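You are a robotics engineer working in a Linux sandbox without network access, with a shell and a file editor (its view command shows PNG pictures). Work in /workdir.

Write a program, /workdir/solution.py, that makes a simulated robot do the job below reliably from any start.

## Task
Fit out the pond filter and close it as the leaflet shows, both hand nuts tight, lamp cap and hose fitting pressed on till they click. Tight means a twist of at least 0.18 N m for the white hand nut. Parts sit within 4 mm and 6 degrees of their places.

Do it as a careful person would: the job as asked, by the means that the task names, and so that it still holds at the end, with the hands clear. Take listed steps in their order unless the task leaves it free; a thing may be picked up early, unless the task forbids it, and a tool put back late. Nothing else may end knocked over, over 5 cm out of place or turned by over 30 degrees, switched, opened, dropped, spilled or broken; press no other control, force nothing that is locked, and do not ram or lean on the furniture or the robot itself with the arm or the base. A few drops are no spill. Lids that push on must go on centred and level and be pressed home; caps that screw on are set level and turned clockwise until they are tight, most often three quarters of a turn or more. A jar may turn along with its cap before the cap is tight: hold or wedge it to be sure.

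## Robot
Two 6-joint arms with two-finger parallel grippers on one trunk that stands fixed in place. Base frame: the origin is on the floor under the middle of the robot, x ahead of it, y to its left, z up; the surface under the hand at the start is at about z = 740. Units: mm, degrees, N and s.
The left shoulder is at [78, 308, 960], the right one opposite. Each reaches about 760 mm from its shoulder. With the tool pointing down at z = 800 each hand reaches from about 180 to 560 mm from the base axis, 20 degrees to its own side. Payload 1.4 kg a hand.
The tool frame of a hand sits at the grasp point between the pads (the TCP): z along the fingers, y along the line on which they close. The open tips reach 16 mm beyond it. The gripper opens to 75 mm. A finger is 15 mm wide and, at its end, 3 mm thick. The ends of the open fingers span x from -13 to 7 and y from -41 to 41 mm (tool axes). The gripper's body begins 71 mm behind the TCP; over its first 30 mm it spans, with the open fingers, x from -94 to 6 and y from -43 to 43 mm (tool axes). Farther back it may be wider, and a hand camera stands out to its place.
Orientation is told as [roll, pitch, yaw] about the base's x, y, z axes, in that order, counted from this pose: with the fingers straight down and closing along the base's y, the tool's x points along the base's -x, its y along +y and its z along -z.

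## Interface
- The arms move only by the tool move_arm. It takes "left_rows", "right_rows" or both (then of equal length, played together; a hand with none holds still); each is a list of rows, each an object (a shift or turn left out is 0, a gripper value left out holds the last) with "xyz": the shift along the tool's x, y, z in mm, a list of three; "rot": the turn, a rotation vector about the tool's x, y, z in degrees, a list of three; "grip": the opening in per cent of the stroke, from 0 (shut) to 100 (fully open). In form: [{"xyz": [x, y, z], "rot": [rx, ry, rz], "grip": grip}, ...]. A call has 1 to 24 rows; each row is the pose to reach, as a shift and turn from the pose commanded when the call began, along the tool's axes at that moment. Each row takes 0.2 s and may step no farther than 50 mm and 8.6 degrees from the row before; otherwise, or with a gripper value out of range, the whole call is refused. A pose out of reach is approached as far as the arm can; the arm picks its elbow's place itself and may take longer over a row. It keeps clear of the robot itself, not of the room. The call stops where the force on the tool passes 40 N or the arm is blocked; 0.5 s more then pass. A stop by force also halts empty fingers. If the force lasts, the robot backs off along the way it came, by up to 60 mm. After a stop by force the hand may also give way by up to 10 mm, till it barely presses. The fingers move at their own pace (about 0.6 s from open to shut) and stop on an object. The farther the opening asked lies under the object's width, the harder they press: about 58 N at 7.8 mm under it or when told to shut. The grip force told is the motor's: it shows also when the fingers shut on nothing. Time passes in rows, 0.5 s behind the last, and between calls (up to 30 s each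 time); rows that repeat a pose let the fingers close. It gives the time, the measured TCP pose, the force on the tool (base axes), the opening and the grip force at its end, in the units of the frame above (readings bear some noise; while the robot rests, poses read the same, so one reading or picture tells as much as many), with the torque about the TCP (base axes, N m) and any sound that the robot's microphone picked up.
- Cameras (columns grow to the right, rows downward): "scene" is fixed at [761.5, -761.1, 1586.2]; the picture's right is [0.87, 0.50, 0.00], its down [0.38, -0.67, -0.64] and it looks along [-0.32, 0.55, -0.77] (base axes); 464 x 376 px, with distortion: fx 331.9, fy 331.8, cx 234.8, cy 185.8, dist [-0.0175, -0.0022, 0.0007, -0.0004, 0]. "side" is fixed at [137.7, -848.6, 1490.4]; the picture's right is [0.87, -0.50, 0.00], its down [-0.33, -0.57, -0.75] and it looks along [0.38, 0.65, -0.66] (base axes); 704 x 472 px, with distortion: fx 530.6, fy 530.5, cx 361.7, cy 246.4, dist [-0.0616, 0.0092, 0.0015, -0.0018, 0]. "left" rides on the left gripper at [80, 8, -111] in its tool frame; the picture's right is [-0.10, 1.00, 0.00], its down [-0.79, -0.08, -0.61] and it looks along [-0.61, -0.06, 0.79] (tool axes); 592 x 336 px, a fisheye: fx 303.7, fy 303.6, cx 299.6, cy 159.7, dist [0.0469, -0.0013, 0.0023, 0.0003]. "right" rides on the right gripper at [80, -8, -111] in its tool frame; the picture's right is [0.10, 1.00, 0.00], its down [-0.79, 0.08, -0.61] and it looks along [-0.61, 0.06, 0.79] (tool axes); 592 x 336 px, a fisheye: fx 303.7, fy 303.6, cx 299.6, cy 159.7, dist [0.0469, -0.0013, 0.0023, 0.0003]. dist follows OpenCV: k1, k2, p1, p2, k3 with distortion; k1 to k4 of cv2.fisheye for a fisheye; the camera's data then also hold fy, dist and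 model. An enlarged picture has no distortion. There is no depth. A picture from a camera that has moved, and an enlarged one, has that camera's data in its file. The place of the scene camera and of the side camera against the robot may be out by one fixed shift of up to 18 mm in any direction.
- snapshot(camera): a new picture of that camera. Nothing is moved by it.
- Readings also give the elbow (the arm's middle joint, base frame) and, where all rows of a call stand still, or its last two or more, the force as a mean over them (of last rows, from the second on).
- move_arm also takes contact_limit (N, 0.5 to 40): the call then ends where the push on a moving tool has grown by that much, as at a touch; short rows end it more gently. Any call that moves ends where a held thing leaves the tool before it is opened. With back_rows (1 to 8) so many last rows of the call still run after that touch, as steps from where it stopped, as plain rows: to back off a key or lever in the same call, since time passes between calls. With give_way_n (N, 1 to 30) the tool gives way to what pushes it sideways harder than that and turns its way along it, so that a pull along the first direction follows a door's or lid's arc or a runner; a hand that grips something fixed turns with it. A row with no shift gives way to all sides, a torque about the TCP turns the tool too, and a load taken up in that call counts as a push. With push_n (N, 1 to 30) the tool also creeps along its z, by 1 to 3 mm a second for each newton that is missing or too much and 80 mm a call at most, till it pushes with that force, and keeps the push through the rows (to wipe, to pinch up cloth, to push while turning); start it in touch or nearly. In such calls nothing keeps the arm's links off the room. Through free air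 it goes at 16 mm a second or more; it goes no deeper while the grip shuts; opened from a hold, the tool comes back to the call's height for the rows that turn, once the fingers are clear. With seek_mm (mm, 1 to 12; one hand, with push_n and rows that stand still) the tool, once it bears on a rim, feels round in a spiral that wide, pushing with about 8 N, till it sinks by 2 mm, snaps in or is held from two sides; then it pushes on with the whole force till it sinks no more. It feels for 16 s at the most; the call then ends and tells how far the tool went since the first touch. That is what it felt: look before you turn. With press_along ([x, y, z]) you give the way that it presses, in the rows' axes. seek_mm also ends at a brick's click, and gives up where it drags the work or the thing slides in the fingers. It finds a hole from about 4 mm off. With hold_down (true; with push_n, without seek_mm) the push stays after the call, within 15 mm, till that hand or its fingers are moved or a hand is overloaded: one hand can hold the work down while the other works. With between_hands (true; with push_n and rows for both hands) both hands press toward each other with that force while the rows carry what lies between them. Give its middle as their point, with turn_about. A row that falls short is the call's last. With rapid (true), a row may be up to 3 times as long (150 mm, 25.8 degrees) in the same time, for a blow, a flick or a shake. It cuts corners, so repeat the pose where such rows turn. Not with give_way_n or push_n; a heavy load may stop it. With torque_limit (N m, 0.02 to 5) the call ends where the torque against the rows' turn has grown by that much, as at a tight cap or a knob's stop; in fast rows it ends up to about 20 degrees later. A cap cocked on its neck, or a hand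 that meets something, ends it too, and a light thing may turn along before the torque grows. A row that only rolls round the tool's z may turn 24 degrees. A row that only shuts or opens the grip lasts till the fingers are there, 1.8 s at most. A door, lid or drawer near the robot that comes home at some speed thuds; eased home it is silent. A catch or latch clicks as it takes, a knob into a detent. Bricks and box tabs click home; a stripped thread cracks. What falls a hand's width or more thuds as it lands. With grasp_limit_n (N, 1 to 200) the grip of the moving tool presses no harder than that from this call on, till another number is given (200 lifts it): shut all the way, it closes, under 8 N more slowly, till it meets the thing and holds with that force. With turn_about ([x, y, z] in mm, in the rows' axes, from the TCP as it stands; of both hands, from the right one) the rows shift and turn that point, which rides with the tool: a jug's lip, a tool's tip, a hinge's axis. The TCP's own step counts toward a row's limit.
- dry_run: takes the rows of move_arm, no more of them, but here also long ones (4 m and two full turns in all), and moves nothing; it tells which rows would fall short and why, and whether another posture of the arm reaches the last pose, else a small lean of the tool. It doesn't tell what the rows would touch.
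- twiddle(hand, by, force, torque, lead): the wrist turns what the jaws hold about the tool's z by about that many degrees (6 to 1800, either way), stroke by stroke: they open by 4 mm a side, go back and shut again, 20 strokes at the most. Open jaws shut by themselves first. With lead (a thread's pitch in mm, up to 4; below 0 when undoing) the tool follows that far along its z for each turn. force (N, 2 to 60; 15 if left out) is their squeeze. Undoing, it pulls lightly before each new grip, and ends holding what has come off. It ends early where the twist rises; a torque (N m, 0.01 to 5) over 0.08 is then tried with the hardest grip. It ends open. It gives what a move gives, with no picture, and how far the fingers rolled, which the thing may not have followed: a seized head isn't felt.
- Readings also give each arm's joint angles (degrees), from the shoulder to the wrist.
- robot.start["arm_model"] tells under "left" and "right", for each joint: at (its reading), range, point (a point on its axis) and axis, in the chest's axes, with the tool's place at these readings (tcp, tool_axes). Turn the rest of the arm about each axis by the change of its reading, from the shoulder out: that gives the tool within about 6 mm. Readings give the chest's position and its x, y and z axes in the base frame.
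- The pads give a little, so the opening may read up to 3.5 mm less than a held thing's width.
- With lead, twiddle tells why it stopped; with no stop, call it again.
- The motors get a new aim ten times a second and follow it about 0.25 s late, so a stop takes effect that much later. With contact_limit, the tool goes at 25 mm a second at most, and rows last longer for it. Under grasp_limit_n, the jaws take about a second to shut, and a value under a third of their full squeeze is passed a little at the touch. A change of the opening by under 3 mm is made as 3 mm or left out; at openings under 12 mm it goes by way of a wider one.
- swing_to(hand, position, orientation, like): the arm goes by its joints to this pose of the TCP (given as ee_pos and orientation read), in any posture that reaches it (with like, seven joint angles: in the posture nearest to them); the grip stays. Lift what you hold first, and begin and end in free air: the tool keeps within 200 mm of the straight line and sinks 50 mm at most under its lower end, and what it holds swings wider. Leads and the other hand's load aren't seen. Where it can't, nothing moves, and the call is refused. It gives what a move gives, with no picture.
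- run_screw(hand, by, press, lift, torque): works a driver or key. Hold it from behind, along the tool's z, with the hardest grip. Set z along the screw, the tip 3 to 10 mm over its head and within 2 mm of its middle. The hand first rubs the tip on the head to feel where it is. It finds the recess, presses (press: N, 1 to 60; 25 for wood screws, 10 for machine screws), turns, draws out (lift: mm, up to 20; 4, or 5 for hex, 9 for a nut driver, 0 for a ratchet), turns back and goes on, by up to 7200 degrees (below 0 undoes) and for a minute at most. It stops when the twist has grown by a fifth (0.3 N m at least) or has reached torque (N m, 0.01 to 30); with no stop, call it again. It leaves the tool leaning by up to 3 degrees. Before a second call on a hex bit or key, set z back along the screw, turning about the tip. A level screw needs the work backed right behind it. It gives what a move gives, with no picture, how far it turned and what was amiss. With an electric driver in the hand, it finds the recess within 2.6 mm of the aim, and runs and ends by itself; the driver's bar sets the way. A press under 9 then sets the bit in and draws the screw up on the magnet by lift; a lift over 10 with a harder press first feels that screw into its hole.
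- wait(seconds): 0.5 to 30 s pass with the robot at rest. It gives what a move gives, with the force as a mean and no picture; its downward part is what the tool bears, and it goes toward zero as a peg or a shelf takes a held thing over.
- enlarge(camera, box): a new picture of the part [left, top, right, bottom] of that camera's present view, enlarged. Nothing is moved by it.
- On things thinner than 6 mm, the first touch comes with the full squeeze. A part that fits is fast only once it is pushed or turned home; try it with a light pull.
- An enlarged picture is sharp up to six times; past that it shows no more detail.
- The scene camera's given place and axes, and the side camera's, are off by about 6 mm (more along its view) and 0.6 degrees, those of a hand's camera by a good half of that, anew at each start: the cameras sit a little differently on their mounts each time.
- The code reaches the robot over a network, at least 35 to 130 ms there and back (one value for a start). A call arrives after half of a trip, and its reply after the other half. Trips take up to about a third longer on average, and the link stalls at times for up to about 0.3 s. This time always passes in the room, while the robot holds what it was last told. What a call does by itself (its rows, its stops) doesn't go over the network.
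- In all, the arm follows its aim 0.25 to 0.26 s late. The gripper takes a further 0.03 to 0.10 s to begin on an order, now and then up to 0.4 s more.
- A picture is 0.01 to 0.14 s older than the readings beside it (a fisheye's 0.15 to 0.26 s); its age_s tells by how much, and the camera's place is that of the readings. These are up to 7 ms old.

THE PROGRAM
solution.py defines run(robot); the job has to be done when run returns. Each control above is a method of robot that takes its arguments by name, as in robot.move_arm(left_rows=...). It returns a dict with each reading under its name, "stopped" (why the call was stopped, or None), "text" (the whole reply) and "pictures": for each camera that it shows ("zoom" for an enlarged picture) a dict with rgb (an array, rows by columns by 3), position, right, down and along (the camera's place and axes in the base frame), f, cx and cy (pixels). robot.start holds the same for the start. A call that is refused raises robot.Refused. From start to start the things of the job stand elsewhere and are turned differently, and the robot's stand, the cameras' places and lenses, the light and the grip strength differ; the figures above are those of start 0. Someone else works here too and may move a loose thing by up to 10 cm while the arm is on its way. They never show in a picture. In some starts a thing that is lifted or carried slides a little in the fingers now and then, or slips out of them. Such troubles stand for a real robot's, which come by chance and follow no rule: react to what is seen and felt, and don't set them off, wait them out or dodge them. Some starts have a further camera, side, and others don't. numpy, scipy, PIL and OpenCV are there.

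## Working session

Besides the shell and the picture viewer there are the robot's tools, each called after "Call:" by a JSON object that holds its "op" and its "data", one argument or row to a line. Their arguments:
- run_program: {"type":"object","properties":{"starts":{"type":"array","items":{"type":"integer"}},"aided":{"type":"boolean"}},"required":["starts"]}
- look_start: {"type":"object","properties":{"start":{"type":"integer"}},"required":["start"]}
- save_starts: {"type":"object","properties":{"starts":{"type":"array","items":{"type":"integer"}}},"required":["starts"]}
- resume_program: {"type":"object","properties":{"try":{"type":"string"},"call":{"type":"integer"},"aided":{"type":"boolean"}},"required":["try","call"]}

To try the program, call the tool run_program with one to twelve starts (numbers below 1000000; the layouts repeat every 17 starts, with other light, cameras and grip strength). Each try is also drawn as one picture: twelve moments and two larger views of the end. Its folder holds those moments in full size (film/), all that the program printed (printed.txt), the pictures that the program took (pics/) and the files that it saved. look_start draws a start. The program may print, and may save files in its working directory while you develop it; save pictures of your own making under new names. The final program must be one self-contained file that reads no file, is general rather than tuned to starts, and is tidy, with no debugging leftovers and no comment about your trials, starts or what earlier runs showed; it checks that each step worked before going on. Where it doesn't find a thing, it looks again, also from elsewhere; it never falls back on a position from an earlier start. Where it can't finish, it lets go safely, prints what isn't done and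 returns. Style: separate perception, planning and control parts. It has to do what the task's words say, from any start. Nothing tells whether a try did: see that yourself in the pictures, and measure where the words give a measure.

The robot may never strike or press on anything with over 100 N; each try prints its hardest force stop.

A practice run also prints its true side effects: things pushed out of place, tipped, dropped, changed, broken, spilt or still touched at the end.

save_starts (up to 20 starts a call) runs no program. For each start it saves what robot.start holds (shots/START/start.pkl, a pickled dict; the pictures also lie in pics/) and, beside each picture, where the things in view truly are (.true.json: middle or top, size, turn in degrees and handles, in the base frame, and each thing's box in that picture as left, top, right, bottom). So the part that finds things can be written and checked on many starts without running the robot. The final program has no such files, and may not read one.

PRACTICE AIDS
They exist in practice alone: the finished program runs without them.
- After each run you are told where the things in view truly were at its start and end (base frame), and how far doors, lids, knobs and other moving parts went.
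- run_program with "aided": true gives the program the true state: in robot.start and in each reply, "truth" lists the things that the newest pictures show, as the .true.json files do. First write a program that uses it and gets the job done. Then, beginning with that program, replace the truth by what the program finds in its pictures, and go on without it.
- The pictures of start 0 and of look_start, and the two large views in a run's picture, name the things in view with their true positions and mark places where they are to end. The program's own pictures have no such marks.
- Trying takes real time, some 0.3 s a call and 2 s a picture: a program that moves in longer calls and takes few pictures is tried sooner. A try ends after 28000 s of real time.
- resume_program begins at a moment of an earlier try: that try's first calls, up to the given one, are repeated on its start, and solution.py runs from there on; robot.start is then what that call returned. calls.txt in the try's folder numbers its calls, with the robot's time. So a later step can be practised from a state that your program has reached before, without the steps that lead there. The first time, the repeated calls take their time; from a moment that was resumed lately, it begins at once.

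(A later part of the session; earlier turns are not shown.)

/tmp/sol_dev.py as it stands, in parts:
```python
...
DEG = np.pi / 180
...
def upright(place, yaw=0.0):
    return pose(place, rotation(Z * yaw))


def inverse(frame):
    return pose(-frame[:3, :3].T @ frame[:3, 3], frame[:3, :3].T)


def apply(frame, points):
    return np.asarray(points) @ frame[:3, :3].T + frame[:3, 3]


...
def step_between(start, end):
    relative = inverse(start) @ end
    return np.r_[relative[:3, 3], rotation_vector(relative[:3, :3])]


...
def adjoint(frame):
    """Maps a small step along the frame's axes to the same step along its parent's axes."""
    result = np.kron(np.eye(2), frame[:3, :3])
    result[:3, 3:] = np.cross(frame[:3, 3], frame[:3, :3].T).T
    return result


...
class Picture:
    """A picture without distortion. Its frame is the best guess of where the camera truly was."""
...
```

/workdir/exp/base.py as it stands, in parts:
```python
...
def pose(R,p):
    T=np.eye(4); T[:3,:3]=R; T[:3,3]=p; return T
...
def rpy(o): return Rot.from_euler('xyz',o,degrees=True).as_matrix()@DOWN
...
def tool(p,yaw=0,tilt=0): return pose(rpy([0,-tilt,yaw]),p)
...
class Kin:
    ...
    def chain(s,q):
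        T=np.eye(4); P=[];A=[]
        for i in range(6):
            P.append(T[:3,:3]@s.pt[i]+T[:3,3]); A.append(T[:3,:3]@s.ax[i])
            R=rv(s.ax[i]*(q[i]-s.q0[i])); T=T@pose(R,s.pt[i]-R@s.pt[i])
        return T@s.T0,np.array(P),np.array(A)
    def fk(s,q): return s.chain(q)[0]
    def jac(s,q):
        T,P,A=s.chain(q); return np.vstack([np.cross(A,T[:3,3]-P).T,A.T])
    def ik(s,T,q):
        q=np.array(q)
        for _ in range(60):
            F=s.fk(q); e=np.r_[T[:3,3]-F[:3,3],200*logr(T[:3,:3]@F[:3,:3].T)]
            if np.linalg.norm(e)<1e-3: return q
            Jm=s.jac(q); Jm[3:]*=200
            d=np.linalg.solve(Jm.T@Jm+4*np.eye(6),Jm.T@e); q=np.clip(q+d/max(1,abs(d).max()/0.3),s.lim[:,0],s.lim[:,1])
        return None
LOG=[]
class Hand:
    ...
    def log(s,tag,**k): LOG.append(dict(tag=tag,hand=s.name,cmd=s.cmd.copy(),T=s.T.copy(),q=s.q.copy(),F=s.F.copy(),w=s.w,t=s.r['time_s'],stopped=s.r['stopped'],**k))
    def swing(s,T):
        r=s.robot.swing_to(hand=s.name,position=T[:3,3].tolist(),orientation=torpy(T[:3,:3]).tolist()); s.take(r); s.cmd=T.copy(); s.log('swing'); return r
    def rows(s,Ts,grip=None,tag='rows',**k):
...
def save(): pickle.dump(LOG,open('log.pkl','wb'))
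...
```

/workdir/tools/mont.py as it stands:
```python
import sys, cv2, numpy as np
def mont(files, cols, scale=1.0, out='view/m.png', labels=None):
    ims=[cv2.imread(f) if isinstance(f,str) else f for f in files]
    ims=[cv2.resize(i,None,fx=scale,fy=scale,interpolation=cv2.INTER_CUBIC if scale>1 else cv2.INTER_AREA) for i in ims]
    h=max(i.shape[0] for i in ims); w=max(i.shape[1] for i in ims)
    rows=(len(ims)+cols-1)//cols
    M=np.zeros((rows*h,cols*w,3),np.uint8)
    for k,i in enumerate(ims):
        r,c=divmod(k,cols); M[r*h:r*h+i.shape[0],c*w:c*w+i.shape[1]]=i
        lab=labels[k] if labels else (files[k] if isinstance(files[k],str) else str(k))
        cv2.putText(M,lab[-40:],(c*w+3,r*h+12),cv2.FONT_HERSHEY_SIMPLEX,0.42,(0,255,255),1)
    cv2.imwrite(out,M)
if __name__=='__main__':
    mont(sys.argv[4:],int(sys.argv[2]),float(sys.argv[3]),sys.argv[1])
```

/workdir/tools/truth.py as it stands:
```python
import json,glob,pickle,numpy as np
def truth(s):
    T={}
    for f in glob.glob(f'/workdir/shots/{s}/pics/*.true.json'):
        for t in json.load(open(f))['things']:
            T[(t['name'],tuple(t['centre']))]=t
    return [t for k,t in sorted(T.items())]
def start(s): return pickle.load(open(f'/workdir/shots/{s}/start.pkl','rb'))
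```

```bash
cd /workdir; cat > exp/t5.py <<'EOF'
import sys; sys.path[:0]=['/workdir/tools','/workdir/exp']
from dev import *
import base
from scipy.optimize import least_squares
R=pickle.load(open('view/calib.pkl','rb'))
def gravity(kin,q):
    T,P,A=kin.chain(q)
    coms=[(1,1.47,(P[1]+P[2])/2),(2,0.98,(P[2]+P[3])/2),(3,0.47,P[3]*.5+P[4]*.5),(4,0.4,P[5]),(5,0.7,apply(T,[-40,0,-90]))]
    return np.array([sum(np.cross(c-P[j],[0,0,-9.81*m])@A[j] for k,m,c in coms if k>=j) for j in range(6)])/1000
def run(s,hand,terms,show=False):
    D=[r for r in R if r['s']==s and r['hand']==hand]; kin=base.Kin(D[0]['model'],np.array([0,0,960.]))
    M=pose([80,8 if hand=='left' else -8,-111],(inverse(D[0]['T'])@D[0]['told'])[:3,:3])
    st=pickle.load(open(f'shots/{s}/start.pkl','rb')); M=inverse(base.pose(base.rpy(st[hand+'_orientation']),st[hand+'_ee_pos']))@Picture(st['pictures'][hand]).told
    tk=upright([*D[0]['tank']['centre'][:2],740],D[0]['tank']['yaw']*DEG)
    A=[];b=[];aux=[]
    for r in D:
        q=kin.ik(r['told']@inverse(M),r['q']); T=kin.fk(q); C=T@M; tau=gravity(kin,q); Jm=kin.jac(q)
        Jc=adjoint(inverse(M))@np.kron(np.eye(2),T[:3,:3].T)@Jm
        cols={'off':(Jc,0.05),'mount':(np.eye(6),np.r_[[4]*3,[.008]*3]),'tank':(-adjoint(inverse(C)@tk)[:,[0,1,5]],np.array([.4,.4,.005])),
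              'flex':(Jc*tau,0.03),'dir':(Jc*np.sign(r['qc']-q),0.01),'sgn':(Jc*np.tanh(tau/0.03),0.02),'gain':(Jc*(q-kin.q0),0.02),
              'sin':(np.c_[Jc*np.sin(q),Jc*np.cos(q)],.02),'sin2':(np.c_[Jc*np.sin(2*q),Jc*np.cos(2*q)],.01),'base':(adjoint(inverse(C)@pose(kin.pt[0])),np.r_[[2]*3,[.005]*3]),
              'tcpw':(adjoint(inverse(M))@np.kron(np.eye(2),T[:3,:3].T),np.r_[[5]*3,[.02]*3])}
        A.append(np.hstack([cols[t][0]*cols[t][1] for t in terms])); b.append(step_between(C,tk@r['rel'])); aux.append((q,tau,np.sign(r['qc']-q),Jc))
    A=np.array(A); b=np.array(b); W=np.r_[[1/.5]*3,[1/(.15*DEG)]*3]; w=np.ones(len(D))
    for it in range(5):
        Aw=(A*W[:,None]*w[:,None,None]).reshape(-1,A.shape[2]); x=np.linalg.solve(Aw.T@Aw+np.eye(A.shape[2]),Aw.T@(b*W*w[:,None]).ravel())
        res=b-A@x; e=np.linalg.norm(res*W,axis=1); w=1/np.sqrt(1+(e/(2*np.median(e)))**4)
    sc=np.r_[1,1,1,[1/DEG]*3]
    print(s,hand,terms[3:],1.48*np.median(np.abs(res),0)*sc)
    if show:
        k=0
        for t in terms:
            n=cols[t][0].shape[1]; v=x[k:k+n]*cols[t][1]; k+=n
            print('   ',t,v*(sc if t in('mount','base','tcpw') else 1 if t=='tank' else 1/DEG))
    return res,aux
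if __name__=='__main__':
  for s in(3,8):
    for hand in('left','right'):
        for terms in([],['flex'],['flex','dir'],['flex','sgn'],['flex','gain'],['flex','sin'],['flex','sgn','dir','sin']):
            run(s,hand,['off','mount','tank']+terms,len(terms)==4)
EOF
python3 exp/t5.py
```

```text
3 left [] [0.99 0.97 0.99 0.16 0.16 0.23]
3 left ['flex'] [1.12 1.09 1.   0.21 0.18 0.3 ]
3 left ['flex', 'dir'] [1.01 0.67 1.11 0.29 0.17 0.15]
3 left ['flex', 'sgn'] [1.14 1.09 0.97 0.23 0.17 0.29]
3 left ['flex', 'gain'] [0.69 1.   0.78 0.21 0.18 0.32]
3 left ['flex', 'sin'] [0.81 1.   0.86 0.21 0.21 0.26]
3 left ['flex', 'sgn', 'dir', 'sin'] [0.92 0.76 0.71 0.24 0.18 0.17]
    off [ 0.3  -2.5   3.02 -3.03  0.73  0.47]
    mount [-2.76  3.92 -2.51  0.43 -0.07  0.03]
    tank [ 0.66  1.82 -0.01]
    flex [ 0.    0.32 -0.31  0.5  -0.05  0.01]
    sgn [ 0.   -0.4   0.48  0.1  -0.02  0.11]
    dir [-0.15 -0.06 -0.02 -0.07 -0.12 -0.01]
    sin [ 0.67 -2.19 -0.07 -0.38  0.96 -0.06  0.68 -0.25  0.69  0.02  0.17 -0.11]
3 right [] [0.83 0.83 0.79 0.2  0.13 0.11]
3 right ['flex'] [0.85 0.87 0.8  0.19 0.15 0.11]
3 right ['flex', 'dir'] [0.52 0.98 0.67 0.18 0.12 0.08]
3 right ['flex', 'sgn'] [0.87 0.86 0.79 0.2  0.17 0.13]
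3 right ['flex', 'gain'] [0.88 0.84 0.75 0.19 0.13 0.1 ]
3 right ['flex', 'sin'] [0.93 0.83 0.73 0.2  0.13 0.07]
3 right ['flex', 'sgn', 'dir', 'sin'] [0.56 0.81 0.5  0.17 0.11 0.12]
    off [-0.64 -0.87 -0.59  0.57  0.18  1.03]
    mount [-0.98  2.41 -7.18  0.24 -0.2  -0.08]
    tank [ 0.48 -0.41 -0.  ]
    flex [ 0.    0.1   0.15  0.3   0.06 -0.03]
    sgn [ 0.   -0.14 -0.09  0.19  0.04 -0.38]
    dir [-0.12 -0.07 -0.02 -0.02 -0.13 -0.1 ]
    sin [ 0.6  -0.29 -0.1  -0.1   0.03  0.15  0.2   0.31 -0.15 -0.25 -0.28 -0.22]
8 left [] [0.94 1.33 0.87 0.18 0.15 0.17]
8 left ['flex'] [0.91 1.33 1.01 0.2  0.2  0.15]
8 left ['flex', 'dir'] [0.8  0.7  0.66 0.28 0.13 0.14]
8 left ['flex', 'sgn'] [0.85 1.3  1.03 0.23 0.22 0.16]
8 left ['flex', 'gain'] [0.87 1.19 1.14 0.22 0.15 0.18]
8 left ['flex', 'sin'] [0.79 1.17 0.97 0.23 0.17 0.16]
8 left ['flex', 'sgn', 'dir', 'sin'] [0.73 0.54 0.61 0.27 0.16 0.11]
    off [-0.72 -0.25  1.71  0.03  0.96  0.34]
    mount [ 1.7   1.43  1.22 -0.21 -0.34 -0.33]
    tank [ 0.81  1.17 -0.01]
    flex [ 0.    0.12 -0.44  1.04 -0.25 -0.04]
    sgn [ 0.   -0.04  0.27  0.01  0.16 -0.68]
    dir [-0.18 -0.1   0.08 -0.01 -0.12 -0.03]
    sin [ 0.49 -0.46 -0.02  0.6   0.66 -0.14  1.11 -0.13 -0.49 -0.24 -0.68  0.2 ]
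8 right [] [1.37 1.49 0.61 0.23 0.21 0.15]
8 right ['flex'] [1.68 1.34 0.55 0.27 0.22 0.2 ]
8 right ['flex', 'dir'] [1.68 0.96 0.54 0.26 0.17 0.15]
8 right ['flex', 'sgn'] [1.66 1.33 0.53 0.27 0.22 0.19]
8 right ['flex', 'gain'] [1.42 1.29 0.79 0.35 0.27 0.19]
8 right ['flex', 'sin'] [1.49 1.18 0.79 0.32 0.25 0.17]
8 right ['flex', 'sgn', 'dir', 'sin'] [1.48 0.96 0.55 0.24 0.15 0.19]
    off [-1.39  1.33 -3.21  1.72 -0.4  -2.39]
    mount [-1.92  6.25  0.81  0.2   0.33  0.24]
    tank [-1.5   2.28 -0.  ]
    flex [ 0.   -0.13  0.8   0.14 -0.46 -0.06]
    sgn [ 0.    0.21 -0.51  0.28  0.06 -0.89]
    dir [-0.14 -0.13 -0.06 -0.1  -0.15 -0.12]
    sin [ 0.12  1.65 -2.28  1.22  0.05 -0.01  0.77  0.91 -1.49 -0.04 -0.42 -0.02]
```

```bash
cd /workdir
python3 - <<'EOF'
import sys; sys.path[:0]=['/workdir/tools','/workdir/exp']
from dev import *
import base
from truth import start
for s in range(17):
    st=start(s); o=[]
    for h in('left','right'):
        p=st['pictures'][h]; M=inverse(base.pose(base.rpy(st[h+'_orientation']),st[h+'_ee_pos']))@Picture(p).told
        o+=[M[:3,3].round(0),M[:3,2].round(2)]
    print(s,*o,p['rgb'].shape[:2],p['f'],p.get('model'),'|',st['pictures']['scene']['rgb'].shape[:2],st['pictures']['scene']['f'],st['pictures']['scene']['model'],st['chest position'])
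EOF
cat > exp/e4.py <<'EOF'
def proj(p,P):
    d=np.array(P,float)-p['position']; z=d@p['along']
    return np.array([p['f']*(d@p['right'])/z+p['cx'],p['f']*(d@p['down'])/z+p['cy']])
def run(robot):
    H={n:Hand(robot,n) for n in ('left','right')}
    LOG.append(dict(tag='start',start=robot.start))
    H['left'].swing(tool([200,560,1000],60,0)); h=H['right']
    p=robot.start['pictures']['side']; hh,ww=p['rgb'].shape[:2]
    def zoom(P,mm,tag):
        u=proj(p,P); s=p['f']*mm/np.linalg.norm(np.array(P)-p['position'])
        b=[int(max(0,u[0]-s*ww/hh)),int(max(0,u[1]-s)),int(min(ww,u[0]+s*ww/hh)),int(min(hh,u[1]+s))]
        h.log(tag,pic=robot.enlarge(camera='side',box=b)['pictures']['zoom'])
    P=np.array([400,-330,860.]); d=P-p['position']; az=np.degrees(np.arctan2(d[1],d[0])); print(d,az)
    for yaw,tilt in((az-90,0),(az,-10),(az-170,0)):
        try: h.swing(tool(P,yaw,tilt))
        except robot.Refused as e: print(e); continue
        for g in (100,20):
            h.rows([h.cmd]*6,grip=g); zoom(h.T[:3,3]+[0,0,70],120,'hand')
        zoom(h.T[:3,3]+[0,0,160],280,'arm')
    h.swing(tool([200,-560,1000],-60,0))
    h.log('all',pic=robot.enlarge(camera='side',box=[0,0,ww,hh])['pictures']['zoom'])
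    h.log('all',pic=robot.enlarge(camera='scene',box=[0,0,464,376])['pictures']['zoom'])
    save()
EOF
cat exp/base.py exp/e4.py > solution.py
```

```text
0 [  81.    7. -110.] [-0.61 -0.06  0.79] [  80.   -7. -111.] [-0.61  0.06  0.79] (336, 592) 303.7 fisheye | (376, 464) 331.9 radial [0.1, -0.1, 959.8]
1 [  81.    8. -111.] [-0.61 -0.06  0.79] [  80.   -8. -111.] [-0.61  0.06  0.79] (336, 592) 303.7 fisheye | (376, 464) 350.0 radial [0.2, -0.1, 960.0]
2 [  80.    8. -111.] [-0.61 -0.06  0.79] [  81.   -8. -111.] [-0.61  0.06  0.79] (336, 592) 303.7 fisheye | (376, 464) 358.8 radial [-0.0, -0.0, 960.0]
3 [  81.    8. -111.] [-0.61 -0.06  0.79] [  80.   -8. -111.] [-0.61  0.06  0.79] (336, 592) 303.7 fisheye | (376, 464) 365.7 radial [-0.0, 0.1, 959.8]
4 [  80.    7. -110.] [-0.61 -0.06  0.79] [  80.   -7. -111.] [-0.61  0.06  0.79] (336, 592) 303.7 fisheye | (376, 464) 498.7 radial [0.1, -0.0, 960.0]
5 [  80.    9. -111.] [-0.61 -0.06  0.79] [  81.   -8. -111.] [-0.61  0.06  0.79] (336, 592) 303.7 fisheye | (376, 464) 341.7 radial [-0.0, -0.1, 960.0]
6 [  79.    8. -111.] [-0.61 -0.06  0.79] [  81.   -7. -110.] [-0.61  0.06  0.79] (336, 592) 303.7 fisheye | (376, 464) 311.1 radial [-0.0, -0.1, 960.1]
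7 [  80.    8. -111.] [-0.61 -0.06  0.79] [  80.   -7. -110.] [-0.61  0.06  0.79] (336, 592) 303.7 fisheye | (376, 464) 360.9 radial [0.1, -0.0, 959.9]
8 [  81.    9. -110.] [-0.61 -0.06  0.79] [  80.   -9. -111.] [-0.61  0.06  0.79] (336, 592) 303.7 fisheye | (376, 464) 347.7 radial [-0.0, -0.1, 960.0]
9 [  81.    9. -111.] [-0.61 -0.06  0.79] [  80.   -9. -111.] [-0.61  0.06  0.79] (336, 592) 303.7 fisheye | (376, 464) 342.6 radial [-0.0, -0.0, 960.1]
10 [  80.    8. -111.] [-0.61 -0.06  0.79] [  81.   -8. -111.] [-0.61  0.06  0.79] (336, 592) 303.7 fisheye | (376, 464) 498.7 radial [-0.2, 0.2, 960.0]
11 [  81.    9. -110.] [-0.61 -0.06  0.79] [  81.   -9. -110.] [-0.61  0.06  0.79] (336, 592) 303.7 fisheye | (376, 464) 379.3 radial [-0.1, 0.1, 960.0]
12 [  80.    9. -111.] [-0.61 -0.06  0.79] [  81.   -8. -110.] [-0.61  0.06  0.79] (336, 592) 303.7 fisheye | (376, 464) 352.5 radial [0.1, -0.2, 960.1]
13 [  79.    8. -111.] [-0.61 -0.06  0.79] [  82.   -7. -111.] [-0.61  0.06  0.79] (336, 592) 303.7 fisheye | (376, 464) 304.5 radial [-0.0, 0.2, 960.1]
14 [  80.    8. -111.] [-0.61 -0.06  0.79] [  81.   -8. -111.] [-0.61  0.06  0.79] (336, 592) 303.7 fisheye | (376, 464) 409.4 radial [-0.2, -0.0, 960.0]
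15 [  81.    8. -111.] [-0.61 -0.06  0.79] [  80.   -8. -110.] [-0.61  0.06  0.79] (336, 592) 303.7 fisheye | (376, 464) 487.5 radial [0.2, -0.0, 960.1]
16 [  81.    8. -111.] [-0.61 -0.06  0.79] [  80.   -9. -111.] [-0.61  0.06  0.79] (336, 592) 303.7 fisheye | (376, 464) 381.4 radial [0.1, 0.2, 959.9]
```

Call:
{"op": "run_program", "data": {
  "starts": [16]
}}

```text
start 16: the program ran to its end; ended at 21 s after 22 calls; force stops 1, the hardest at 79 N; side effects: none; picture: runs/007_start16/film.png
truly, at the start (base frame, mm): filter tank middle [466.0, -63.0, 804.0], turned -93.0 degrees; yellow divider middle [252.0, -13.0, 792.0], turned -9.0 degrees; white divider middle [296.0, -20.0, 792.0], turned -9.0 degrees; grey standpipe middle [603.0, 65.0, 784.0], turned -6.0 degrees; orange cartridge middle [457.0, 486.0, 786.0], turned 90.0 degrees; purple cartridge middle [521.0, 395.0, 786.0], turned 4.0 degrees; blue filter pad middle [422.0, 317.0, 787.0], turned -85.0 degrees; red filter pad middle [530.0, 183.0, 787.0], turned -109.0 degrees; green filter pad middle [399.0, 182.0, 787.0], turned 11.0 degrees; black filter brush middle [274.0, 129.0, 786.0], turned 33.0 degrees; black filter brush middle [663.0, 310.0, 786.0], turned 1.0 degrees; black filter brush middle [242.0, 264.0, 786.0], turned 150.0 degrees; green filter lid middle [433.0, -324.0, 755.0], turned -1.0 degrees; ultraviolet lamp middle [256.0, -125.0, 801.0], turned -99.0 degrees; white hand nut middle [555.0, -447.0, 749.0], turned 53.0 degrees; white hand nut middle [485.0, -491.0, 749.0], turned 94.0 degrees
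truly, at the end (base frame, mm): filter tank middle [466.0, -63.0, 804.0], turned -93.0 degrees; yellow divider middle [252.0, -13.0, 792.0], turned -9.0 degrees; white divider middle [296.0, -20.0, 792.0], turned -9.0 degrees; grey standpipe middle [603.0, 65.0, 784.0], turned -6.0 degrees; orange cartridge middle [457.0, 486.0, 786.0], turned 90.0 degrees; purple cartridge middle [521.0, 395.0, 786.0], turned 4.0 degrees; blue filter pad middle [422.0, 317.0, 787.0], turned -85.0 degrees; red filter pad middle [530.0, 183.0, 787.0], turned -109.0 degrees; green filter pad middle [399.0, 182.0, 787.0], turned 11.0 degrees; black filter brush middle [274.0, 129.0, 786.0], turned 33.0 degrees; black filter brush middle [663.0, 310.0, 786.0], turned 1.0 degrees; black filter brush middle [242.0, 264.0, 786.0], turned 150.0 degrees; green filter lid middle [433.0, -324.0, 755.0], turned -1.0 degrees; ultraviolet lamp middle [256.0, -125.0, 801.0], turned -99.0 degrees; white hand nut middle [555.0, -447.0, 749.0], turned 53.0 degrees; white hand nut middle [485.0, -491.0, 749.0], turned 94.0 degrees
[ 284.1  608.1 -222.5] 64.95835271687832
```

```bash
cd /workdir; python3 tools/mont.py view/m.png 3 0.9 runs/007_start16/pics/*zoom.png
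```

```text
(no output)
```

View /workdir/view/m.png

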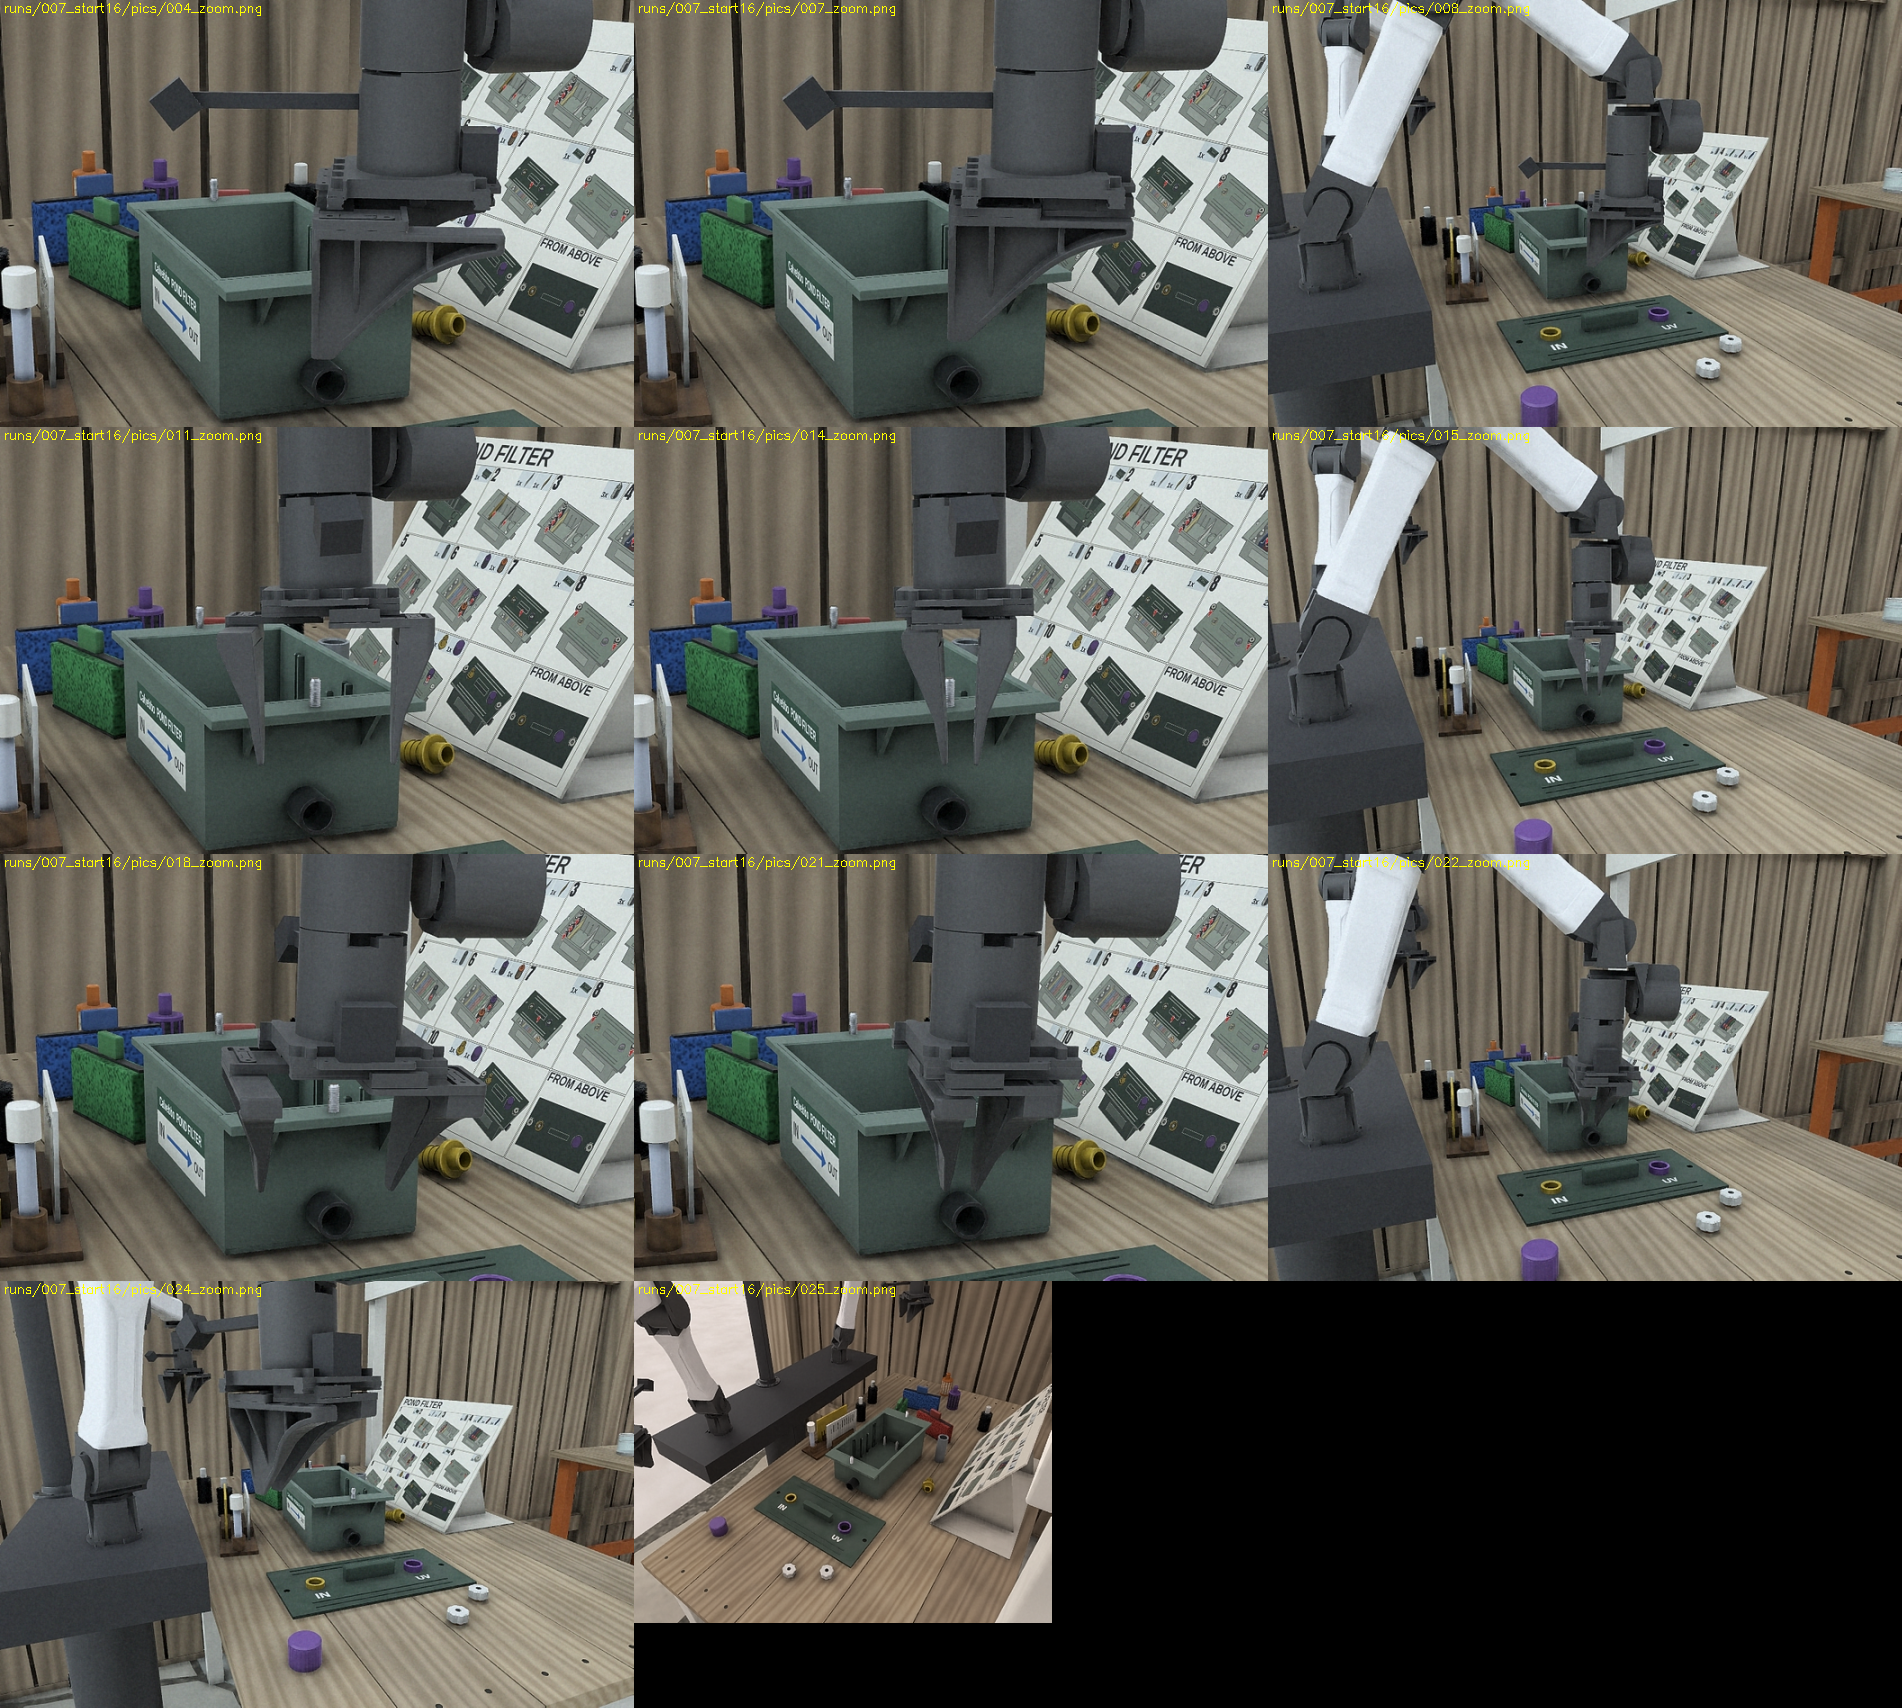

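```bash
cd /workdir; ls; wc -l src/* exp/* tools/*
```

```text
exp
pics
runs
shots
solution.py
src
start0
tools
view
   97 src/a_head.py
  108 src/b_solids.py
   75 src/c_shapes.py
  276 src/d_vision.py
   62 exp/base.py
   17 exp/e1.py
   25 exp/e2.py
   38 exp/e3.py
   23 exp/e4.py
   30 exp/t1.py
   34 exp/t2.py
   35 exp/t2b.py
   15 exp/t3.py
   17 exp/t4.py
   40 exp/t5.py
   20 tools/avg.py
   27 tools/dev.py
   33 tools/geo.py
   14 tools/mont.py
   36 tools/rect.py
    8 tools/truth.py
 1030 total
```

```bash
cd /workdir; cat src/a_head.py src/b_solids.py src/c_shapes.py
```

```text
"""Fits out the pond filter and closes it as its leaflet shows.

The file has four parts: the shapes of the things, perception (model fitting in pictures and a
filter that keeps the map and the arms' calibration), planning (grasps and free paths) and
control (the arms, and the steps of the job). Lengths are in mm, angles in radians.
"""
import itertools

import cv2
import numpy as np
from scipy.spatial import ConvexHull
from scipy.spatial.transform import Rotation

# ======================================================================================
# Geometry
# ======================================================================================

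DEG = np.pi / 180
X, Y, Z = np.eye(3)
FINGERS_DOWN = np.diag([-1.0, 1.0, -1.0])


def rotation(vector):
    return cv2.Rodrigues(np.array(vector, float))[0]


def rotation_vector(matrix):
    return Rotation.from_matrix(matrix).as_rotvec()


def pose(place=(0, 0, 0), turn=None):
    result = np.eye(4)
    result[:3, 3] = place
    if turn is not None:
        result[:3, :3] = turn
    return result


def upright(place, yaw=0.0):
    return pose(place, rotation(Z * yaw))


def inverse(frame):
    return pose(-frame[:3, :3].T @ frame[:3, 3], frame[:3, :3].T)


def apply(frame, points):
    return np.asarray(points) @ frame[:3, :3].T + frame[:3, 3]


def shifted(frame, shift):
    return pose(frame[:3, 3] + shift, frame[:3, :3])


def nudged(frame, step):
    """The frame, shifted and turned by a six-vector along its own axes."""
    return frame @ pose(step[:3], rotation(step[3:]))


def step_between(start, end):
    relative = inverse(start) @ end
    return np.r_[relative[:3, 3], rotation_vector(relative[:3, :3])]


def blend(start, end, share):
    turn = rotation_vector(start[:3, :3].T @ end[:3, :3])
    return pose(start[:3, 3] + share * (end[:3, 3] - start[:3, 3]), start[:3, :3] @ rotation(share * turn))


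def adjoint(frame):
    """Maps a small step along the frame's axes to the same step along its parent's axes."""
    result = np.kron(np.eye(2), frame[:3, :3])
    result[:3, 3:] = np.cross(frame[:3, 3], frame[:3, :3].T).T
    return result


def unit(vectors):
    return vectors / np.maximum(np.linalg.norm(vectors, axis=-1, keepdims=True), 1e-9)


def yaw_of(frame):
    return np.arctan2(frame[1, 0], frame[0, 0])


def angle_between(a, b):
    return np.arccos(np.clip(unit(a) @ unit(b), -1, 1))


def tool_pose(place, yaw, tilt=0.0):
    """A hand that heads along yaw, its fingers tilted from straight down toward that heading."""
    return pose(place, rotation(Z * yaw) @ rotation(-Y * tilt) @ FINGERS_DOWN)


def spread(lengths, angles):
    """Covariance of a step, from standard deviations in mm and in degrees."""
    return np.diag(np.r_[np.broadcast_to(lengths, 3), np.broadcast_to(angles, 3) * DEG] ** 2)


# ======================================================================================
# Shapes
# ======================================================================================

EDGE_SPACING = 1.5


class Solid:
    """A convex piece of one material, with points along those edges that a camera may see."""

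    def __init__(self, corners, material, lines=(), sharp=True):
        self.corners = np.array(corners, float)
        self.material = material
        self.sharp = sharp
        planes = np.unique(ConvexHull(self.corners).equations.round(6), axis=0)
        self.normals, self.offsets = planes[:, :3], -planes[:, 3]
        self.centre = (self.corners.min(0) + self.corners.max(0)) / 2
        self.radius = np.linalg.norm(self.corners - self.centre, axis=1).max()
        self.lines = [self.along(*line) for line in lines]

    @staticmethod
    def along(start, end):
        count = max(2, int(np.linalg.norm(end - start) / EDGE_SPACING))
        shares = (np.arange(count)[:, None] + 0.5) / count
        return np.c_[start + shares * (end - start), np.tile((end - start) / count, (count, 1))]

    def edges(self, eye):
        """Rows of a point and the way to the next point."""
        return self.lines

    def distance(self, points):
        return (points @ self.normals.T - self.offsets).max(-1)


class Box(Solid):
    def __init__(self, xs, ys, zs, material, sharp=True):
        self.low, self.high = np.sort(np.array([xs, ys, zs], float)).T
        corners = np.array(list(itertools.product(xs, ys, zs)), float)
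        pairs = [(a, b) for a, b in itertools.combinations(corners, 2) if (a != b).sum() == 1]
        super().__init__(corners, material, pairs, sharp)

    def distance(self, points):
        beyond = np.maximum(self.low - points, points - self.high)
        return np.linalg.norm(np.maximum(beyond, 0), axis=-1) + np.minimum(beyond.max(-1), 0)


class Round(Solid):
    """A cylinder or a cone's frustum about the z of its frame."""

    def __init__(self, radii, zs, material, frame=np.eye(4), sharp=True):
        self.radii, self.zs, self.frame = np.broadcast_to(radii, 2).astype(float), zs, frame
        super().__init__(np.vstack([self.circle(r, z, 24)[:, :3] for r, z in zip(self.radii, zs)]), material,
                         sharp=sharp)
        self.lines = [self.circle(r, z, max(16, int(2 * np.pi * r / EDGE_SPACING))) for r, z in zip(self.radii, zs)]

    def circle(self, radius, z, count):
        angles = np.arange(count) * 2 * np.pi / count
        out = np.c_[np.cos(angles), np.sin(angles), np.zeros(count)] * radius
        return np.c_[apply(self.frame, out + Z * z), np.cross(Z, out) @ self.frame[:3, :3].T * 2 * np.pi / count]

    def edges(self, eye):
        eye = apply(inverse(self.frame), eye)
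        radius_at_eye = self.radii[0] + np.diff(self.radii)[0] * (eye[2] - self.zs[0]) / np.diff(self.zs)[0]
        cosine = radius_at_eye / max(np.hypot(*eye[:2]), 1e-6)
        outline = []
        for side in (-1, 1) if abs(cosine) < 1 else ():
            angle = np.arctan2(eye[1], eye[0]) + side * np.arccos(cosine)
            ends = [(r * np.cos(angle), r * np.sin(angle), z) for r, z in zip(self.radii, self.zs)]
            outline.append(self.along(*apply(self.frame, ends)))
        return self.lines + outline

    def distance(self, points):
        local = apply(inverse(self.frame), points)
        out = np.hypot(local[..., 0], local[..., 1]) - self.radii.max()
        up = np.maximum(self.zs[0] - local[..., 2], local[..., 2] - self.zs[1])
        return np.hypot(np.maximum(out, 0), np.maximum(up, 0)) + np.minimum(np.maximum(out, up), 0)


class Shape:
    """Solids that move as one. Marks are seen, like print or the mouth of a hole, but not felt."""

    def __init__(self, solids, marks=()):
        self.solids = list(solids)
        self.seen = self.solids + list(marks)
        self.corners = np.vstack([solid.corners for solid in self.solids])
        self.low, self.high = self.corners.min(0), self.corners.max(0)
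        self.centre = (self.low + self.high) / 2
        self.radius = np.linalg.norm(self.corners - self.centre, axis=1).max()

    def edges(self, eye):
        return np.vstack([line for solid in self.seen if solid.sharp for line in solid.edges(eye)])

    def distance(self, points):
        return np.min([solid.distance(points) for solid in self.solids], axis=0)


def at(x, y=0.0):
    return pose((x, y, 0))


def both(half):
    return -half, half


def mouth(radius, z, material, frame=np.eye(4)):
    return Round(radius, (z - 0.05, z + 0.05), material, frame)


TABLE_Z = 740.0
FLOOR, RIM, LID_TOP = 4.0, 108.0, 113.0
STUD_X, INLET_X, OUTLET_X, ROW_Y = 142.0, -96.0, 85.0, 46.0
DIVIDER_XS = (-64.0, 42.0)
PAD_XS = (-44.0, -11.0, 22.0)


def tank_shape():
    solids = [Box(both(125), both(75), (0, FLOOR), "tank"),
              Round(13, (125, 150), "black", pose((0, 0, 30), rotation(Y * 90 * DEG))),
              Round((10.5, 10.5), (FLOOR, 16), "grey", at(OUTLET_X))]
    marks = [Box(both(70), (-75.1, -75), (35, 70), "label")]
    for side in (-1, 1):
        solids += [Box(both(125), (70 * side, 75 * side), (0, RIM - 5), "tank"),
                   Box((120 * side, 125 * side), both(75), (0, RIM - 5), "tank"),
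                   Box(both(120), (70 * side, 79 * side), (RIM - 5, RIM), "tank"),
                   Box((120 * side, 156 * side), both(79), (RIM - 5, RIM), "tank"),
                   Round(4, (RIM, 128), "steel", at(STUD_X * side))]
        marks += [Box((x + gap - 1.5, x + gap + 1.5), (65 * side, 70 * side), (FLOOR, 88), "tank", sharp=False)
                  for x in DIVIDER_XS for gap in both(4)]
        marks += [Box((x - 2.25, x + 2.25), (65 * side, 70 * side), (FLOOR, 72), "tank", sharp=False)
                  for x in (-27.5, 5.5)]
        marks += [Round(25, (FLOOR, 14), "tank", at(OUTLET_X, ROW_Y * side), sharp=False)]
    solids += [Round(4, (FLOOR, 28), "grey", at(INLET_X, y)) for y in (-ROW_Y, 0, ROW_Y)]
    return Shape(solids, marks)


def lid_shape():
    return Shape([Box(both(156), both(79), (0, 5), "lid"),
                  Box(both(45), both(7), (5, 30), "lid"),
                  Round(15, (5, 12), "yellow", at(INLET_X)),
                  Round(16, (5, 17), "purple", at(OUTLET_X))],
                 [mouth(10.5, 12, "any", at(INLET_X)), mouth(13, 17, "any", at(OUTLET_X))]
                 + [mouth(5, 5, "any", at(x)) for x in both(STUD_X)])


def divider_shape(colour):
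    return Shape([Box(both(2), both(69), (0, 88), colour)])


def pad_shape(colour):
    return Shape([Box(both(13), both(68.5), (0, 70), colour),
                  Box(both(5), both(68.5), (70, 74), "dark"),
                  Box(both(5), both(22), (74, 94), colour)])


def brush_shape():
    return Shape([Round(20, (0, 70), "black"), Round(8, (70, 92), "white")])


def cartridge_shape(colour):
    return Shape([Round(21, (0, 5), colour), Round(20.5, (5, 67), "any", sharp=False),
                  Round(21, (67, 72), colour), Round(8, (72, 92), colour)])


def standpipe_shape():
    return Shape([Round(15, (0, 88), "pipe")], [mouth(11.5, 88, "any")])


def lamp_shape():
    return Shape([Round(7, (0, 84), "glass"), Round(12, (84, 106), "white")])


def nut_shape():
    return Shape([Round(8, (0, 7), "any", sharp=False), Round(14.2, (7, 19), "white")], [mouth(4, 19, "any")])


def cap_shape():
    return Shape([Round(20, (0, 34), "purple")])


def fitting_shape():
    return Shape([Round(10, (0, 12), "yellow"), Round(17, (12, 18), "yellow"), Round(12, (18, 46), "yellow")])
```

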